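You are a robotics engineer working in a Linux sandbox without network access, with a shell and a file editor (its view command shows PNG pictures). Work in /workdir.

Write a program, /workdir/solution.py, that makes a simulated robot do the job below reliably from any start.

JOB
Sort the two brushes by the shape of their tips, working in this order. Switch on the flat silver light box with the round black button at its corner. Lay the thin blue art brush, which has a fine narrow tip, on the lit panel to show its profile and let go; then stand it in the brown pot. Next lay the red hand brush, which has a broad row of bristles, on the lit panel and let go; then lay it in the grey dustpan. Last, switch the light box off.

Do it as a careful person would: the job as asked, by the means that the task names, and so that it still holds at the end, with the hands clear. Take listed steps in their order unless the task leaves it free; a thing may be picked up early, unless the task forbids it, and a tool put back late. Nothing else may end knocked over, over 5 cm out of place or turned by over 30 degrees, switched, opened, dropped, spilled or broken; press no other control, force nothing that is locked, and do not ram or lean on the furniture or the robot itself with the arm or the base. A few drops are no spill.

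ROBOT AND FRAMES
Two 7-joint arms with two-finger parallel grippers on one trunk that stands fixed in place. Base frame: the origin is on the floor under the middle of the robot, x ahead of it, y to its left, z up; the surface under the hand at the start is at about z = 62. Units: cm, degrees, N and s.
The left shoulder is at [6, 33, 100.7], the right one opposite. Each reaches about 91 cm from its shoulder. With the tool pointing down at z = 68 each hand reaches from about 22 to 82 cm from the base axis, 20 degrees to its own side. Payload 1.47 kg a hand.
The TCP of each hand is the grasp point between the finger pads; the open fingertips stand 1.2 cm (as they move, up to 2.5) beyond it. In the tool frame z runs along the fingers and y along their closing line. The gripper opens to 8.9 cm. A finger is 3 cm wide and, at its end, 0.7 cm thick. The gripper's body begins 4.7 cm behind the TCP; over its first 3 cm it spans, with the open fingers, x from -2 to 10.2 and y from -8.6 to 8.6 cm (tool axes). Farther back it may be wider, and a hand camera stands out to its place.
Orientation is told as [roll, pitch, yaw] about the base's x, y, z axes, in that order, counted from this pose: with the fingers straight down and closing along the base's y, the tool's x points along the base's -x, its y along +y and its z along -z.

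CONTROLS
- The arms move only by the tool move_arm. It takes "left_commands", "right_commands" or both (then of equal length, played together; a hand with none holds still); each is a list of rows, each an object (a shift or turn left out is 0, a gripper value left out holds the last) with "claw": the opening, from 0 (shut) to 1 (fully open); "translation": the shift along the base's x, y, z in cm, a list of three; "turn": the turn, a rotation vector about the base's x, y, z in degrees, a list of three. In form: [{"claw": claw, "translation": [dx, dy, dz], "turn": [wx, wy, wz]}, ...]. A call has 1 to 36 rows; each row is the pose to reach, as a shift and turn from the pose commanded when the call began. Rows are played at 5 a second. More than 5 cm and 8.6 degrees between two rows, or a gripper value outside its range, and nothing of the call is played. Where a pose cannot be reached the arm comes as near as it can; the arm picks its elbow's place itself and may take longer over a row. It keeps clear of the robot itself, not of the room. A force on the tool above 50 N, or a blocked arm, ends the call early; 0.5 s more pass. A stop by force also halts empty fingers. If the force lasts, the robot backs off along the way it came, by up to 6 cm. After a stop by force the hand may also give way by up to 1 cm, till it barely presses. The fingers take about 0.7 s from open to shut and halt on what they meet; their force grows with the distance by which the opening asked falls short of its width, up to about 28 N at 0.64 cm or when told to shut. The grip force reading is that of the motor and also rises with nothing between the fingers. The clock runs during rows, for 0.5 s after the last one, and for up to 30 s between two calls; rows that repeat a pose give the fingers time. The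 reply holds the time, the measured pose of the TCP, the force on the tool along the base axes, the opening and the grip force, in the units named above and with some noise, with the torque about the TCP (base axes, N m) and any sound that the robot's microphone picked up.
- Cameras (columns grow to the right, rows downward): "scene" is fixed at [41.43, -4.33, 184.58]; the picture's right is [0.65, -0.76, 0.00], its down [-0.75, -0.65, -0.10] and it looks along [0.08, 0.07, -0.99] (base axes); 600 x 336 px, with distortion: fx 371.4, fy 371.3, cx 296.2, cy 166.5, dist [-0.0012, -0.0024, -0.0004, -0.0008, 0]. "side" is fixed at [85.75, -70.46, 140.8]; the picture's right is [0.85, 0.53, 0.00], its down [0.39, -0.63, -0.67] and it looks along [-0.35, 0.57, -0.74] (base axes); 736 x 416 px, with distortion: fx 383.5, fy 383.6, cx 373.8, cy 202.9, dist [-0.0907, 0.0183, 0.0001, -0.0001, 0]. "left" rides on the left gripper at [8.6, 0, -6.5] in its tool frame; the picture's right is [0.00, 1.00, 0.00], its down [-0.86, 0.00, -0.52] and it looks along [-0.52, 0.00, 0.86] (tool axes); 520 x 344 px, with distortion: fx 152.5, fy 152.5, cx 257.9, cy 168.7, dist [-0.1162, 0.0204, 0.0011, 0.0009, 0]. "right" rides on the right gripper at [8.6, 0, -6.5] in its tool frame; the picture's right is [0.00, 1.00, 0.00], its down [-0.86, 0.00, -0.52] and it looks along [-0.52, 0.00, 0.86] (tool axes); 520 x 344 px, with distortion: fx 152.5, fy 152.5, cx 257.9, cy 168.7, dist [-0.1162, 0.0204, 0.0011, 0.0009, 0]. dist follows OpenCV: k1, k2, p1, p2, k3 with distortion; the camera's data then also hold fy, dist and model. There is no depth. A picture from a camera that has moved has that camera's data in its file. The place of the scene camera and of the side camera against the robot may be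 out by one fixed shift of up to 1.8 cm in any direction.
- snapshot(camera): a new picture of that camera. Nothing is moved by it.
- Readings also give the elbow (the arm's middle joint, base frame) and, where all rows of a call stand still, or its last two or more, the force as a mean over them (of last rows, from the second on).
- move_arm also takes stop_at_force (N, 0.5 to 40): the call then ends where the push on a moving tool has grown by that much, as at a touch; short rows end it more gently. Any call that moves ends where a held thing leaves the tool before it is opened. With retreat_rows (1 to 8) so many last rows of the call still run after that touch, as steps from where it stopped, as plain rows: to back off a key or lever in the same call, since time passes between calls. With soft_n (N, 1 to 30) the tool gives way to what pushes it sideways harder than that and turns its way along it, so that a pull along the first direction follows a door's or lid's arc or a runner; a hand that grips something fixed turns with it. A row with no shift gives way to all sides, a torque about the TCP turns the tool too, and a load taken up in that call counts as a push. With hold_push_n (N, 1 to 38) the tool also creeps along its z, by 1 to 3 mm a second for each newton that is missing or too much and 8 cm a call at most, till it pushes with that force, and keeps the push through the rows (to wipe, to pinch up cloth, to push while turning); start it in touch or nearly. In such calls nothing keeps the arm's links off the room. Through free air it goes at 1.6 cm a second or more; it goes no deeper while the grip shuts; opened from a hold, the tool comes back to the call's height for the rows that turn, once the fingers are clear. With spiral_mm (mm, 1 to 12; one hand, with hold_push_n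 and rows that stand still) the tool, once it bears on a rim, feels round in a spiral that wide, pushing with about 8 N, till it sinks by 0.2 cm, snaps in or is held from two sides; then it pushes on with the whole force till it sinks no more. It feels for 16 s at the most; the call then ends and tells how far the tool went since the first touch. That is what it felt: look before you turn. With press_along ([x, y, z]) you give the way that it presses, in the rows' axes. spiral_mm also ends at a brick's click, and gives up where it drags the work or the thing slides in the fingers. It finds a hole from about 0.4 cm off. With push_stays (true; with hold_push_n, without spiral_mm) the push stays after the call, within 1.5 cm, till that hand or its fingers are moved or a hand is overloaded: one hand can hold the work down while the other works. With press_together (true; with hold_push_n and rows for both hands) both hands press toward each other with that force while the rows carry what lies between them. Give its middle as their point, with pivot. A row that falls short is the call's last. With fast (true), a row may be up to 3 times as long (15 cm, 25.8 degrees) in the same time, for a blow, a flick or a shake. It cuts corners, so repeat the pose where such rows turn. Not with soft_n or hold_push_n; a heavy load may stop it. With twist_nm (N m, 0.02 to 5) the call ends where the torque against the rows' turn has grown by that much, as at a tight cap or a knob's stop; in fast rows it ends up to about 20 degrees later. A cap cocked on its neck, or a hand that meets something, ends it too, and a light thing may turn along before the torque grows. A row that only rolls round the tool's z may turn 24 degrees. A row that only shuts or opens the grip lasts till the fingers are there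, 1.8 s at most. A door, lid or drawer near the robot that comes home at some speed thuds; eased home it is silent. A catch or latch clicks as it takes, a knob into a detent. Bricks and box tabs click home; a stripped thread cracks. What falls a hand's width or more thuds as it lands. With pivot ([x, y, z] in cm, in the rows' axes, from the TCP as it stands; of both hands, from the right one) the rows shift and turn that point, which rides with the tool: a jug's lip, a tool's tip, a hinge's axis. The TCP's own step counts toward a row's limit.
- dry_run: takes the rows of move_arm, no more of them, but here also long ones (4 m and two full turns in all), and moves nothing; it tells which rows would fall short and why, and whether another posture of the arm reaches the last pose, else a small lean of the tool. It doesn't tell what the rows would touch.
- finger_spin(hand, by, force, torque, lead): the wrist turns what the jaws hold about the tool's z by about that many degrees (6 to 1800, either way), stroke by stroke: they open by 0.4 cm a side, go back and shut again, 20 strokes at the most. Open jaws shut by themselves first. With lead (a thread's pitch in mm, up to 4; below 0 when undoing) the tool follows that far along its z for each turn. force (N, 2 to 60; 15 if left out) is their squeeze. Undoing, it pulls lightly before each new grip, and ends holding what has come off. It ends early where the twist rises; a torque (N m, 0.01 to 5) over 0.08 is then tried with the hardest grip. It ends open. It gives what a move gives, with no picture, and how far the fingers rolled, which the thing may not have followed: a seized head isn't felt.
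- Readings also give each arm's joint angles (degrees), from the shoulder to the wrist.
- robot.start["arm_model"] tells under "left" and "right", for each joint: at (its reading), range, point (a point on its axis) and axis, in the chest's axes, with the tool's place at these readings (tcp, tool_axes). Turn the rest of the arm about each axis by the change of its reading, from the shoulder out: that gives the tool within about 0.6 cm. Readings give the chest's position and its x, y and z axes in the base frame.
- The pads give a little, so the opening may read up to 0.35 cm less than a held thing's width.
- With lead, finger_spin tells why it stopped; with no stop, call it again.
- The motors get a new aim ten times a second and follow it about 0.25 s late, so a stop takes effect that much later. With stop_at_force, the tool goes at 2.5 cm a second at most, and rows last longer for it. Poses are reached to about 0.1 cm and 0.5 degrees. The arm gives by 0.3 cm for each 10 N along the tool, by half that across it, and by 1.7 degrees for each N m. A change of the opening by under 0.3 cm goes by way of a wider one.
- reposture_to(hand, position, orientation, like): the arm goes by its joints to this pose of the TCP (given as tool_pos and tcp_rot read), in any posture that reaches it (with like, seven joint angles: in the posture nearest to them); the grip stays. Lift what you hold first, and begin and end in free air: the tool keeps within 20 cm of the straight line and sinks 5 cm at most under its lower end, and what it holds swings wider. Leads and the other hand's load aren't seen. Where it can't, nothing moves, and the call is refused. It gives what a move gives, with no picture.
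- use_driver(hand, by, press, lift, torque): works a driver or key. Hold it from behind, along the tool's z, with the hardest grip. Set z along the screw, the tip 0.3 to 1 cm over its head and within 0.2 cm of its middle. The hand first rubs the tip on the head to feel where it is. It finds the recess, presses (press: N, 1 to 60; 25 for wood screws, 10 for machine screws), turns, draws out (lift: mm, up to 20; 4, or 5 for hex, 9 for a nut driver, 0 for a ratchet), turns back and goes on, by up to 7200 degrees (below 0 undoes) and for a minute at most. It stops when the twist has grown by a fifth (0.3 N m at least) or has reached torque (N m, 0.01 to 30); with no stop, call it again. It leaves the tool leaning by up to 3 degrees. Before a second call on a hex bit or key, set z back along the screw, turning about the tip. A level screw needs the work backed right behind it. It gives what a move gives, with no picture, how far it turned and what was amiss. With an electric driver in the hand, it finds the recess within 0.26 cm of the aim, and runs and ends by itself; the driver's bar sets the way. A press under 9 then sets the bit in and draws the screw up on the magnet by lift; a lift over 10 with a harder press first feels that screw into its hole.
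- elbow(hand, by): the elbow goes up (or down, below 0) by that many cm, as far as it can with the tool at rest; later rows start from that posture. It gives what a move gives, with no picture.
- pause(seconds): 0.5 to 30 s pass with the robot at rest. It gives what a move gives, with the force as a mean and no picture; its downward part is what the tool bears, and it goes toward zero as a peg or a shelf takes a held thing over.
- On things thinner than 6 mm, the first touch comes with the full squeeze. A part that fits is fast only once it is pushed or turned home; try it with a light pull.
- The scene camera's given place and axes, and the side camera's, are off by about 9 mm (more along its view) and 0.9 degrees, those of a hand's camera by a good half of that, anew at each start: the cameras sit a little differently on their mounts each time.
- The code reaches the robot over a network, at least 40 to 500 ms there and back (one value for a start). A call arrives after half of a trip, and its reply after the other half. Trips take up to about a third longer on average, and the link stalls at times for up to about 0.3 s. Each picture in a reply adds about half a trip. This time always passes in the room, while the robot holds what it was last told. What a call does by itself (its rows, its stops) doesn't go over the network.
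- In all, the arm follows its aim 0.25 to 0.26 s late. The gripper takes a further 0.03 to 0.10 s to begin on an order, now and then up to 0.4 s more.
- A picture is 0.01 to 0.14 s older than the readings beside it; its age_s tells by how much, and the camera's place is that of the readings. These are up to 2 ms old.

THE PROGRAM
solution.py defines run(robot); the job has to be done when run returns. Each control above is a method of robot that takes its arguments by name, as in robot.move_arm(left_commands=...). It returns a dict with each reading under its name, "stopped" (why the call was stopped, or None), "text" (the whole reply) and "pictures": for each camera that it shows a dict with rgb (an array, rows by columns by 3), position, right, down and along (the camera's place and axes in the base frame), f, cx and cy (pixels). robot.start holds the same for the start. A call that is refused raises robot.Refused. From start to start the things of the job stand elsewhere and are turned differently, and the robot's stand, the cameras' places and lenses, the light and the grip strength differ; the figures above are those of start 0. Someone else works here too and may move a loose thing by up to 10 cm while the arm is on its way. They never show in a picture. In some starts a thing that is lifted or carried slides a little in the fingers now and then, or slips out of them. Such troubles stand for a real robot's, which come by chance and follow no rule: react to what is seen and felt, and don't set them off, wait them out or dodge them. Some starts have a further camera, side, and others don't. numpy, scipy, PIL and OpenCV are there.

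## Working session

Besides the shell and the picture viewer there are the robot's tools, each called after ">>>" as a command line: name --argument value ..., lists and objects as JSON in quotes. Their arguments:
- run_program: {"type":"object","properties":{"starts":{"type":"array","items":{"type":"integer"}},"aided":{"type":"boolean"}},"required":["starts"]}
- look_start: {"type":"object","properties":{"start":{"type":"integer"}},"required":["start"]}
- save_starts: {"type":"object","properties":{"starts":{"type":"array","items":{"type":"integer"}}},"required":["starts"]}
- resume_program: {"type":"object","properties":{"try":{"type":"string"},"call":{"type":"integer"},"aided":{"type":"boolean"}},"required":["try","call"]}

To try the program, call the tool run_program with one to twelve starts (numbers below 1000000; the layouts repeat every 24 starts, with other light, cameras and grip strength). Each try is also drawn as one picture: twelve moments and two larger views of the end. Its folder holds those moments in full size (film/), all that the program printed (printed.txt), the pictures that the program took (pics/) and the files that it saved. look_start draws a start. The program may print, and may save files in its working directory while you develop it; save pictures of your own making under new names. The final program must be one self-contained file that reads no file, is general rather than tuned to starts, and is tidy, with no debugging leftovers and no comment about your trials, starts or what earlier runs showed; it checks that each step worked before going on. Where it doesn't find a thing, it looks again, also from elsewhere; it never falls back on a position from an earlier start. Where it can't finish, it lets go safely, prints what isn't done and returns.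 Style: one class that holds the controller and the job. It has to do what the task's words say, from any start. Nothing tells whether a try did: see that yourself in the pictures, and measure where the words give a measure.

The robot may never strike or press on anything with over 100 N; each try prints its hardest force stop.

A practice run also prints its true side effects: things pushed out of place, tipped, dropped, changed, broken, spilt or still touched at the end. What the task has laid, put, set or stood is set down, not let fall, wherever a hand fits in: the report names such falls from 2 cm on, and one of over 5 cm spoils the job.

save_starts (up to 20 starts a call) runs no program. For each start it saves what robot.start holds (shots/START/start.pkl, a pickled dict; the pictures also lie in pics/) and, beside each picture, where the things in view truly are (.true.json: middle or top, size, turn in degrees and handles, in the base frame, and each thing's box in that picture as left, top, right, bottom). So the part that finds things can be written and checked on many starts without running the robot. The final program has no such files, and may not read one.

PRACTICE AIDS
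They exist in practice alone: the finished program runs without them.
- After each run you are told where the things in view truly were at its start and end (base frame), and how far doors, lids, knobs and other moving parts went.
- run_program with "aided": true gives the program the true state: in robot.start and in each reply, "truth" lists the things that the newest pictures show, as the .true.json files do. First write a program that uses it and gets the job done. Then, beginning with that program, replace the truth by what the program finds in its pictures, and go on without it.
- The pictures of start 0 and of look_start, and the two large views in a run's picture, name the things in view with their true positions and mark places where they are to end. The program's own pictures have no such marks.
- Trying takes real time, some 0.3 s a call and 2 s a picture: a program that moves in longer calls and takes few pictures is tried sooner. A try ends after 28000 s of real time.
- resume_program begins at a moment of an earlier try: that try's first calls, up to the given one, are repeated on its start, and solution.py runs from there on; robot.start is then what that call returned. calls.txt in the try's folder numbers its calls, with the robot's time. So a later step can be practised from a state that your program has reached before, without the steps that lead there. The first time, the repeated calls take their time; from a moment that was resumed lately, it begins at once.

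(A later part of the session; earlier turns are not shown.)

```bash
cd /workdir; cat src/30_vision.py; cat tv.py; cat vis.py mont.py; cat probe_base.py
```

```text
    # ------------------------------------------------------------------ cameras

    @staticmethod
    def distort(view, x, y):
        k1, k2, p1, p2, k3 = view["dist"]
        square = x * x + y * y
        gain = 1 + square * (k1 + square * (k2 + square * k3))
        return (x * gain + 2 * p1 * x * y + p2 * (square + 2 * x * x),
                y * gain + 2 * p2 * x * y + p1 * (square + 2 * y * y))

    def project(self, view, points):
        """Columns and rows of base-frame points; those behind the lens fall outside the picture."""
        seen = (points - view["origin"]).astype(np.float32) @ view["axes"].T.astype(np.float32)
        depth = np.maximum(seen[..., 2], 1e-3)
        x, y = np.clip(seen[..., 0] / depth, -3, 3), np.clip(seen[..., 1] / depth, -3, 3)
        x, y = self.distort(view, x, y)
        return x * view["f"][0] + view["centre"][0], y * view["f"][1] + view["centre"][1]

    def unproject(self, view, pixels):
        """Unit rays of pixels, in the camera's axes."""
        goal = (pixels - view["centre"]) / view["f"]
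        plain = goal.copy()
        for _ in range(40):
            plain += 0.5 * (goal - np.stack(self.distort(view, plain[..., 0], plain[..., 1]), -1))
        rays = np.concatenate([plain, np.ones_like(plain[..., :1])], -1)
        return rays / np.linalg.norm(rays, axis=-1, keepdims=True)

    def lens(self, camera, picture):
        axes = np.array([picture["right"], picture["down"], picture["along"]], float)
        axes /= np.linalg.norm(axes, axis=1, keepdims=True)
        return {"camera": camera, "axes": axes,
                "origin": np.array(picture["position"]) + self.camera_shift.get(camera, np.zeros(3)) @ axes,
                "f": (float(picture["f"]), float(picture.get("fy", picture["f"]))),
                "centre": (float(picture["cx"]), float(picture["cy"])),
                "dist": [float(k) for k in picture.get("dist", np.zeros(5))]}

    def snapshot(self, camera):
        return self.robot.snapshot(camera=camera)["pictures"][camera]

    def look(self, camera):
        return self.make_view(camera, self.snapshot(camera))

    def calibrate(self, hand, pictures):
        """Correct a hand camera's place by where it sees the open fingertips."""
        levels = [picture["rgb"].max(2).astype(np.float32) for picture in pictures]
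        levels = [level / max(np.percentile(level[200:280, 140:380], 10), 1) for level in levels]
        for level in [np.max(levels, 0)] + levels:
            dark = cv2.morphologyEx((level[175:] < 1.55).astype(np.uint8), cv2.MORPH_OPEN, np.ones((3, 3)))
            labels = cv2.connectedComponents(dark)[1]
            tips = []
            for first, last in ((150, 230), (285, 365)):
                counts = np.bincount(labels[60:90, first:last].ravel(), minlength=2)
                rows, columns = np.nonzero(labels[:, first:last] == counts[1:].argmax() + 1)
                if len(rows):
                    tips.append([first + columns[rows < rows.min() + 5].mean(), 175 + rows.min()])
            if len(tips) < 2 or abs(tips[0][1] - tips[1][1]) > 3 or tips[0][1] < 180:
                continue
            view = self.lens(hand, pictures[-1])
            tcp, tool = self.measured(hand)
            rays = self.unproject(view, np.array(tips)) @ view["axes"]
            across = np.eye(3) - rays[:, :, None] * rays[:, None]
            ends = tcp + FINGERTIPS @ tool.T
            shift = np.linalg.solve(across.sum(0), np.einsum("nij,nj->i", across, ends)) - view["origin"]
            if np.linalg.norm(shift) < 2.5:
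                self.camera_shift[hand] += view["axes"] @ shift
                return

    def unhidden(self, view, rays):
        """Which rays pass the arms and what they hold."""
        clear = np.ones(rays.shape[:2], bool)
        for hand in HANDS:
            balls = self.present_balls(hand)
            own = hand == view["camera"]
            for *middle, radius in balls[9:-3] if own else balls:
                offset = middle - view["origin"]
                room = offset @ offset - (radius + (0.2 if own else 1.0)) ** 2
                if room > 0:
                    clear &= rays @ offset < np.sqrt(room)
        return clear

    def wood_tone(self, camera, tones):
        """The desk's log colour, against which all colours are judged whatever the light."""
        wood = self.wood.get(camera, np.log([141.0, 124.0, 107.0]))
        for slack in (0.14, 0.09, 0.06):
            change = tones - wood
            alike = (np.abs(np.diff(change, axis=1)) < slack * 0.6).all(1) & (np.abs(change[:, 1]) < 0.7)
            alike &= tones[:, 0] - tones[:, 2] > 0.12
            if alike.sum() > 60:
                wood = np.median(tones[alike], 0)
        self.wood[camera] = wood
        return wood

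    def make_view(self, camera, picture):
        """A picture with its lens and, for each colour, a map from -1 (no) over 0 (hidden) to 1."""
        view = self.lens(camera, picture)
        rgb = picture["rgb"]
        height, width = rgb.shape[:2]
        if camera not in self.rays:
            pixels = np.stack(np.meshgrid(np.arange(1.0, width, 3), np.arange(1.0, height, 3)), -1)
            self.rays[camera] = self.unproject(view, pixels)
        rays = self.rays[camera] @ view["axes"]
        clear = self.unhidden(view, rays)
        ground = view["origin"] + rays * (view["origin"][2] - DESK_Z) / np.maximum(-rays[..., 2:], 1e-3)
        on_desk = clear & (ground[..., 0] > 25) & (np.hypot(ground[..., 0], ground[..., 1]) < 105)
        tone = np.log(cv2.GaussianBlur(rgb.astype(np.float32), (0, 0), 0.6) + 3)
        tone -= self.wood_tone(camera, tone[1::3, 1::3][on_desk]).astype(np.float32)
        light = tone.mean(2)
        red_green, green_blue = tone[..., 0] - tone[..., 1], tone[..., 1] - tone[..., 2]
        warmth = red_green + green_blue
        ramp = self.ramp
        white = ramp(rgb.min(2).astype(np.float32), 235, 250)
        neutral = np.maximum(ramp(-warmth, 0.10, 0.28), white)
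        colours = {
            "wood": ramp(-np.abs(warmth), -0.28, -0.10) * ramp(-red_green, -0.25, -0.12) * ramp(light, -0.7, -0.4),
            "silver": neutral * ramp(light, -0.35, -0.1),
            "grey": neutral * ramp(-light, -0.3, -0.1) * ramp(light, -1.0, -0.6),
            "black": ramp(-light, 0.45, 0.95) * ramp(-red_green, -0.3, -0.1),
            "dark": ramp(-light, -0.05, 0.65),
            "red": ramp(red_green, 0.35, 0.75),
            "maroon": ramp(red_green, 0.05, 0.2) * ramp(-green_blue, 0.0, 0.1),
            "brown": ramp(green_blue, 0.05, 0.2) * ramp(red_green, -0.02, 0.08),
            "cool": ramp(-warmth, 0.0, 0.8) * (1 - white),
            "blue": ramp(-green_blue, 0.22, 0.42) * ramp(-warmth, 0.3, 0.5),
            "white": white,
        }
        seen = np.kron(clear, np.ones((3, 3), np.float32))
        seen = cv2.copyMakeBorder(seen, 0, 3, 0, 3, cv2.BORDER_REPLICATE)[:height, :width]
        view["maps"] = {name: (2 * value - 1).astype(np.float32) * seen for name, value in colours.items()}
        view["maps"].update(seen=np.ascontiguousarray(seen), tone=tone)
        return view

    def sample(self, view, points, *names):
        """The named maps' values where base-frame points appear."""
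        columns, rows = self.project(view, points)
        count = columns.size
        block = [np.resize(axis.astype(np.float32), (count // 1024 + 1, 1024)) for axis in (columns, rows)]
        values = [cv2.remap(view["maps"][name], *block, cv2.INTER_LINEAR) for name in names]
        values = [v.reshape(-1, *v.shape[2:])[:count].reshape(columns.shape + v.shape[2:]) for v in values]
        return values[0] if len(names) == 1 else values

    # ------------------------------------------------------------------ finding things

    def make_shapes(self):
        """For each thing: search steps (cm, degrees), its turn of symmetry, and its coloured parts.

        A part is (colour, weight, points); a weight below 0 says that the colour is absent there.
        """
        grid, span = self.grid, np.linspace

        def ring(radius, z, count=16):
            return radius * self.heading(np.arange(count) * 360 / count) + [0, 0, z]

        def frame(x, y, z):
            return np.vstack([grid([-x, x], span(-y, y, 14), z), grid(span(-x, x, 11), [-y, y], z)])

        shaft = span(-7.5, 7.5, 14)
        head, handle = span(-0.5, 13.4, 10), span(-13.4, -2.5, 8)
        shapes = {
            "light box": (2.0, 6, 180, [
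                ("silver", 3, np.vstack([frame(15.3, 20.3, 2.2), frame(8, 12, 2.2)[::3]])),
                ("wood", 1, frame(17.8, 22.8, 1.0)), ("silver", -2, frame(17.0, 22.0, 1.5))]),
            "button": (0.3, 360, 360, [
                ("dark", 1, np.vstack([ring(0.55, 0, 8), ring(0.25, 0, 4)])), ("dark", -1, ring(1.3, 0))]),
            "art brush": (0.4, 3, 180, [
                ("cool", 3, grid(shaft, 0, ART_RADIUS)), ("blue", 2, grid(shaft, 0, ART_RADIUS)),
                ("cool", -3, grid(shaft, [-1.0, 1.0], ART_RADIUS)),
                ("blue", -0.5, grid([-9.2, -8.6, 8.6, 9.2], 0, ART_RADIUS))]),
            "hand brush": (0.8, 5, 360, [
                ("red", 3, grid(head, [-1.1, 0, 1.1], 6.4)), ("red", 2, grid(handle, [-0.4, 0.4], 6.4)),
                ("red", -2, grid(head, [-2.6, 2.6], 6.4)), ("red", -2, grid(handle, [-1.7, 1.7], 6.4)),
                ("red", -1, grid([-14.9, 14.9], [-0.5, 0.5], 6.4)),
                ("wood", -1, grid(span(1, 11, 6), 0, [2, 3.5]))]),
            "fallen brush": (0.8, 5, 360, [
                ("red", 3, grid(head, 0, 2.0)), ("red", 3, grid(handle, [-0.4, 0.4], 1.8)),
                ("red", -2, grid(head, [-2.8, 2.8], 2.0)), ("red", -2, grid(handle, [-1.8, 1.8], 1.8)),
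                ("red", -1, grid([-14.9, 14.9], [-0.5, 0.5], 1.8))]),
            "pot": (0.8, 360, 360, [
                ("brown", 2, np.vstack([ring(2.7, z, 8) for z in (1, 3, 5)])), ("brown", 2, ring(3.2, 8.2)),
                ("brown", -2, ring(4.5, 8.5)), ("brown", -1, ring(4.3, 0.3))]),
            "dustpan": (1.2, 5, 360, [
                ("grey", 2, grid([1, 5, 9], span(-9, 9, 5), 0.3)), ("grey", 1, grid(12.2, span(-10, 10, 9), 0.3)),
                ("black", 3, grid([13.7, 16.5], span(-11.3, 11.3, 9), 0.3)),
                ("black", -1, grid(17.9, span(-11, 11, 9), 0)),
                ("black", -1, grid([15.5, 16.7], [-13.0, 13.0], 0)),
                ("grey", 1, grid(span(-15, -6, 6), 0, 5.3)),
                ("wood", 1, grid(span(-15, -9, 4), [-2.5, 2.5], 5.3))]),
        }
        return shapes

    def agreement(self, view, parts, poses):
        """How well a thing at these poses explains the picture (-1 to 1), and the share in sight."""
        total = sum(abs(weight) for _, weight, _ in parts)
        score, share = 0.0, 0.0
        for colour, weight, points in parts:
            value, seen = self.sample(view, self.to_base(poses[:, None], points), colour, "seen")
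            score = score + weight * value.mean(1) / total
            share = share + abs(weight) * seen.mean(1) / total
        return score, share

    def match(self, view, name, middle, radius):
        """The pose within a radius that best explains the picture: (pose, score, share in sight)."""
        step, turn, symmetry, parts = self.shapes[name]
        offsets = self.grid(*[np.arange(-radius, radius + step / 2, step)] * 2, 0)
        places = middle[:3] + offsets[np.linalg.norm(offsets, axis=1) <= radius + step]
        places = places[self.within_room(places)]
        if not len(places):
            return np.append(middle[:3], 0), -1.0, 0.0
        colour, _, points = parts[0]
        promise = self.sample(view, places + [0, 0, points[:, 2].mean()], colour)
        places = places[np.argsort(-promise)[:1000]]
        yaws = np.arange(0, symmetry, turn)
        poses = np.column_stack([np.repeat(places, len(yaws), 0), np.tile(yaws, len(places))])
        sparse = [(colour, weight, points[::1 + len(points) // 20]) for colour, weight, points in parts]
        scores = self.agreement(view, sparse, poses)[0]
        around = np.arange(-2, 3) / 2
        nudges = self.grid(around * step, around * step, 0, around * turn if turn < 360 else 0)
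        found = []
        for _ in range(4):
            pose = poses[scores.argmax()]
            alike = np.abs(self.wrap(poses[:, 3] - pose[3])) < 20
            scores[alike & (np.linalg.norm(poses[:, :2] - pose[:2], axis=1) < 4 * step)] = -1
            for scale in (1.5, 1.0, 0.5, 0.3):
                trials = pose + nudges * scale
                value = self.agreement(view, parts, trials)[0]
                weight = np.exp((value - value.max()) / 0.004)
                pose = weight @ trials / weight.sum()
            score, share = self.agreement(view, parts, pose[None])
            found.append((pose, float(score[0]), float(share[0])))
        return max(found, key=lambda hit: hit[1])

    def within_room(self, places):
        inside = (places[:, 0] > 12) & (np.hypot(places[:, 0], places[:, 1]) < 110)
        for point, normal in self.walls:
            inside &= (places - point) @ normal > 4
        return inside

    def face_box(self, view, pose):
        """Turn a light box's outline so that its button is at the right corner."""
        hits = []
        for turn in (0, 180):
            turned = pose + [0, 0, 0, turn]
            hits.append((self.match(view, "button", self.to_base(turned, BUTTON), 2.0)[1], turned))
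        score, turned = max(hits, key=lambda hit: hit[0])
        return turned if score > 0.35 else None

    def face_art_brush(self, view, shaft):
        """The art brush's pose from that of its blue shaft: ferrule and hairs stand out at one end."""
        contrast = []
        for side in (1, -1):
            points = self.grid(side * np.linspace(8.8, 13.5, 10), [-1.1, -0.2, 0, 0.2, 1.1], ART_RADIUS)
            tone, seen = self.sample(view, self.to_base(shaft, points).reshape(10, 5, 3), "tone", "seen")
            steps = np.linalg.norm(tone[:, 1:4, None] - tone[:, None, [0, 4]], axis=3).min(2).max(1)
            contrast.append(np.mean(np.where(seen.min(1) > 0.9, np.minimum(steps, 0.4), 0.15)))
        shaft = shaft + [0, 0, 0, 0 if contrast[0] >= contrast[1] else 180]
        return np.append(self.to_base(shaft, [-SHAFT_MIDDLE, 0, 0]), shaft[3])

import sys,time,pickle,glob,json,types,numpy as np,cv2
from vis import truth,mont
src=''.join(open(f).read() for f in sorted(glob.glob('src/[1-3]*.py')))
M=types.ModuleType('m'); exec(src,M.__dict__)
class R:
    def __init__(s,st): s.start=st
def true_poses(T):
    o={}
    if 'light box top' in T:
        t=T['light box top']; a=np.radians(t['yaw']+90); o['light box']=np.array([t['top'][0]-.9*np.cos(a),t['top'][1]-.9*np.sin(a),62,t['yaw']+90])
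    for n,k in(('art brush','art brush'),('hand brush','hand brush'),('pot','brush water pot'),('dustpan','dustpan')):
        if k in T: o[n]=np.array([*T[k]['centre'][:2],T[k]['foot_top_z'][0],T[k]['yaw']])
    return o
if __name__=='__main__':
    np.set_printoptions(precision=2,suppress=True,linewidth=220)
    res=[]
    for s in range(int(sys.argv[1]),int(sys.argv[2])):
        st=pickle.load(open(f'shots/{s}/start.pkl','rb')); B=M.BrushSorter(R(st)); P=true_poses({**truth(s%24),**truth(s)})
        for h in('left','right'): B.calibrate(h,[st['pictures'][h]])
        bx=P['light box']
        for c in('scene','left','right'):
            v=B.make_view(c,st['pictures'][c])
            for n in P:
                B.walls=[] if n=='light box' else [(B.to_base(bx,[0,52,0]),-B.heading(bx[3]+90)),(B.to_base(bx,[0,-60,0]),B.heading(bx[3]+90)),(B.to_base(bx,[40,0,0]),-B.heading(bx[3]))]
                t=time.time(); p,sc,sh=B.match(v,n,np.array([45,0,62.]),95)
                if n=='light box':
                    q=B.face_box(v,p); p=p+[0,0,0,90] if q is None else q
                if n=='art brush': p=B.face_art_brush(v,p)
                e=np.linalg.norm((p-P[n])[:2]); a=0 if n=='pot' else abs(B.wrap(p[3]-P[n][3]))
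                res.append((s,c,n,e,a,sc,sh,time.time()-t))
    pickle.dump(res,open(f'res{sys.argv[1]}.pkl','wb'))
import json,glob,pickle,cv2,numpy as np
from mont import mont
class Cam:
    def __init__(s,p):
        s.rgb=p['rgb']; s.c=np.array(p['position'],float)
        A=np.array([p['right'],p['down'],p['along']],float); u,_,vt=np.linalg.svd(A); s.A=u@vt
        s.f=np.array([p['f'],p.get('fy',p['f'])]); s.pp=np.array([p['cx'],p['cy']]); s.k=np.array(p.get('dist',[0]*5),float)
    def dist(s,x,y):
        k1,k2,p1,p2,k3=s.k; r2=x*x+y*y; g=1+r2*(k1+r2*(k2+r2*k3))
        return x*g+2*p1*x*y+p2*(r2+2*x*x), y*g+p1*(r2+2*y*y)+2*p2*x*y
    def proj(s,P):
        q=(np.asarray(P,float)-s.c)@s.A.T; z=np.maximum(q[...,2],1e-3)
        x,y=s.dist(q[...,0]/z,q[...,1]/z)
        return np.stack([x,y],-1)*s.f+s.pp
    def ray(s,uv):
        d=(np.asarray(uv,float)-s.pp)/s.f; x,y=d[...,0].copy(),d[...,1].copy()
        for _ in range(60):
            a,b=s.dist(x,y); x+=0.5*(d[...,0]-a); y+=0.5*(d[...,1]-b)
        r=np.stack([x,y,np.ones_like(x)],-1)@s.A
        return r/np.linalg.norm(r,axis=-1,keepdims=True)
    def on(s,uv,z):
        r=s.ray(uv); return s.c+r*((z-s.c[2])/r[...,2:])
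    def rect(s,z,x0,x1,y0,y1,res):
        X,Y=np.meshgrid(np.arange(x1,x0,-res),np.arange(y1,y0,-res),indexing='ij')
        uv=s.proj(np.stack([X,Y,np.full_like(X,z)],-1)).astype(np.float32)
        return cv2.remap(s.rgb,uv[...,0],uv[...,1],cv2.INTER_CUBIC)
def load(path):
    p=json.load(open(path[:-4]+'.json')); p['rgb']=cv2.imread(path)[...,::-1].copy(); return Cam(p)
def truth(s):
    T={}
    for f in glob.glob(f'shots/{s}/pics/*.true.json'):
        for t in json.load(open(f))['things']: T[t['name']]=t
    return T
def tri(cams,uvs):
    A=np.zeros((3,3));b=np.zeros(3)
    for c,uv in zip(cams,uvs):
        r=c.ray(np.array(uv,float)); M=np.eye(3)-np.outer(r,r); A+=M; b+=M@c.c
    return np.linalg.solve(A,b)
def rectdraw(c,T,z=62.5,x0=20,x1=105,y0=-65,y1=70,res=0.2):
    im=c.rect(z,x0,x1,y0,y1,res)[...,::-1].copy()
    for t in T.values():
        if 'centre' in t and t.get('size') and 'lamp' not in t['name']:
            a=np.radians(t['yaw']); u=np.array([np.cos(a),np.sin(a)]); v=np.array([-u[1],u[0]])
            P=np.array([np.array(t['centre'][:2])+i*u*t['size'][0]/2+j*v*t['size'][1]/2 for i,j in[(1,1),(1,-1),(-1,-1),(-1,1)]])
            cv2.polylines(im,[np.round(np.stack([(y1-P[:,1])/res,(x1-P[:,0])/res],1)).astype(np.int32)],True,(0,255,0),1)
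    return im
import cv2,numpy as np,sys
def mont(ims,cols,labels=None):
    h=max(i.shape[0] for i in ims); w=max(i.shape[1] for i in ims)
    rows=(len(ims)+cols-1)//cols
    M=np.zeros((rows*h,cols*w,3),np.uint8)
    for k,i in enumerate(ims):
        if i.ndim==2: i=cv2.cvtColor(i,cv2.COLOR_GRAY2BGR)
        i=i.copy()
        if labels: cv2.putText(i,str(labels[k]),(4,16),0,0.55,(0,255,255),2)
        M[k//cols*h:k//cols*h+i.shape[0],k%cols*w:k%cols*w+i.shape[1]]=i
    return M
if __name__=='__main__':
    for c in ['scene','side','left','right']:
        for b in range(2):
            ss=range(b*12,b*12+12)
            ims=[cv2.imread(f'shots/{s}/pics/000_{c}.png') for s in ss]
            cv2.imwrite(f'v/{c}{b}.jpg',mont(ims,3,list(ss)),[1,92])
import time, pickle
import numpy as np
from scipy.spatial.transform import Rotation as Rot
R0=np.diag([-1.,1,-1])
def tool(yaw,tilt=0,roll=0):
    return Rot.from_euler('xyz',[roll,-tilt,yaw],degrees=True).as_matrix()@R0
class P:
    def __init__(s,robot):
        s.r=robot; s.last=robot.start; s.T={}; s.upd(robot.start); s.n=0
    def upd(s,rep):
        s.last=rep
        for t in rep.get('truth',[]) if isinstance(rep.get('truth',[]),list) else rep['truth']['things']: s.T[t['name']]=t
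    def pose(s,h):
        return np.array(s.last[h+'_tool_pos']),Rot.from_euler('xyz',s.last[h+'_tcp_rot'],degrees=True).as_matrix()@R0
    def rows(s,h,p,R,claw=None,step=3.5,deg=7.5):
        p0,Ra=s.pose(h)
        if R is None: R=Ra
        w=Rot.from_matrix(R@Ra.T).as_rotvec(degrees=True); d=np.array(p)-p0
        n=int(max(1,np.ceil(np.linalg.norm(d)/step),np.ceil(np.linalg.norm(w)/deg)))
        rows=[{'translation':(d*k/n).tolist(),'turn':(w*k/n).tolist()} for k in range(1,n+1)]
        if claw is not None:
            for r in rows: r['claw']=claw
        return rows
    def go(s,h,p,R=None,claw=None,step=3.5,show=False,**k):
        t=time.time()
        rep=s.r.move_arm(**{h+'_commands':s.rows(h,p,R,claw,step)},**k); s.upd(rep)
        print('go',h,np.round(p,1),'->',rep[h+'_tool_pos'],rep[h+'_tcp_rot'],'F',rep[h+'_ft_force'],'w',rep[h+'_width'],'q',rep[h+'_joint angles'],'el',rep[h+'_elbow'],'stop',rep['stopped'],'pics',list(rep.get('pictures',{})),'t',rep['time_s'],'real %.1f'%(time.time()-t))
        if show: print(rep['text'])
        return rep
    def snap(s,c):
        t=time.time(); rep=s.r.snapshot(camera=c); print('snap',c,list(rep),'real %.1f'%(time.time()-t)); return rep
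```

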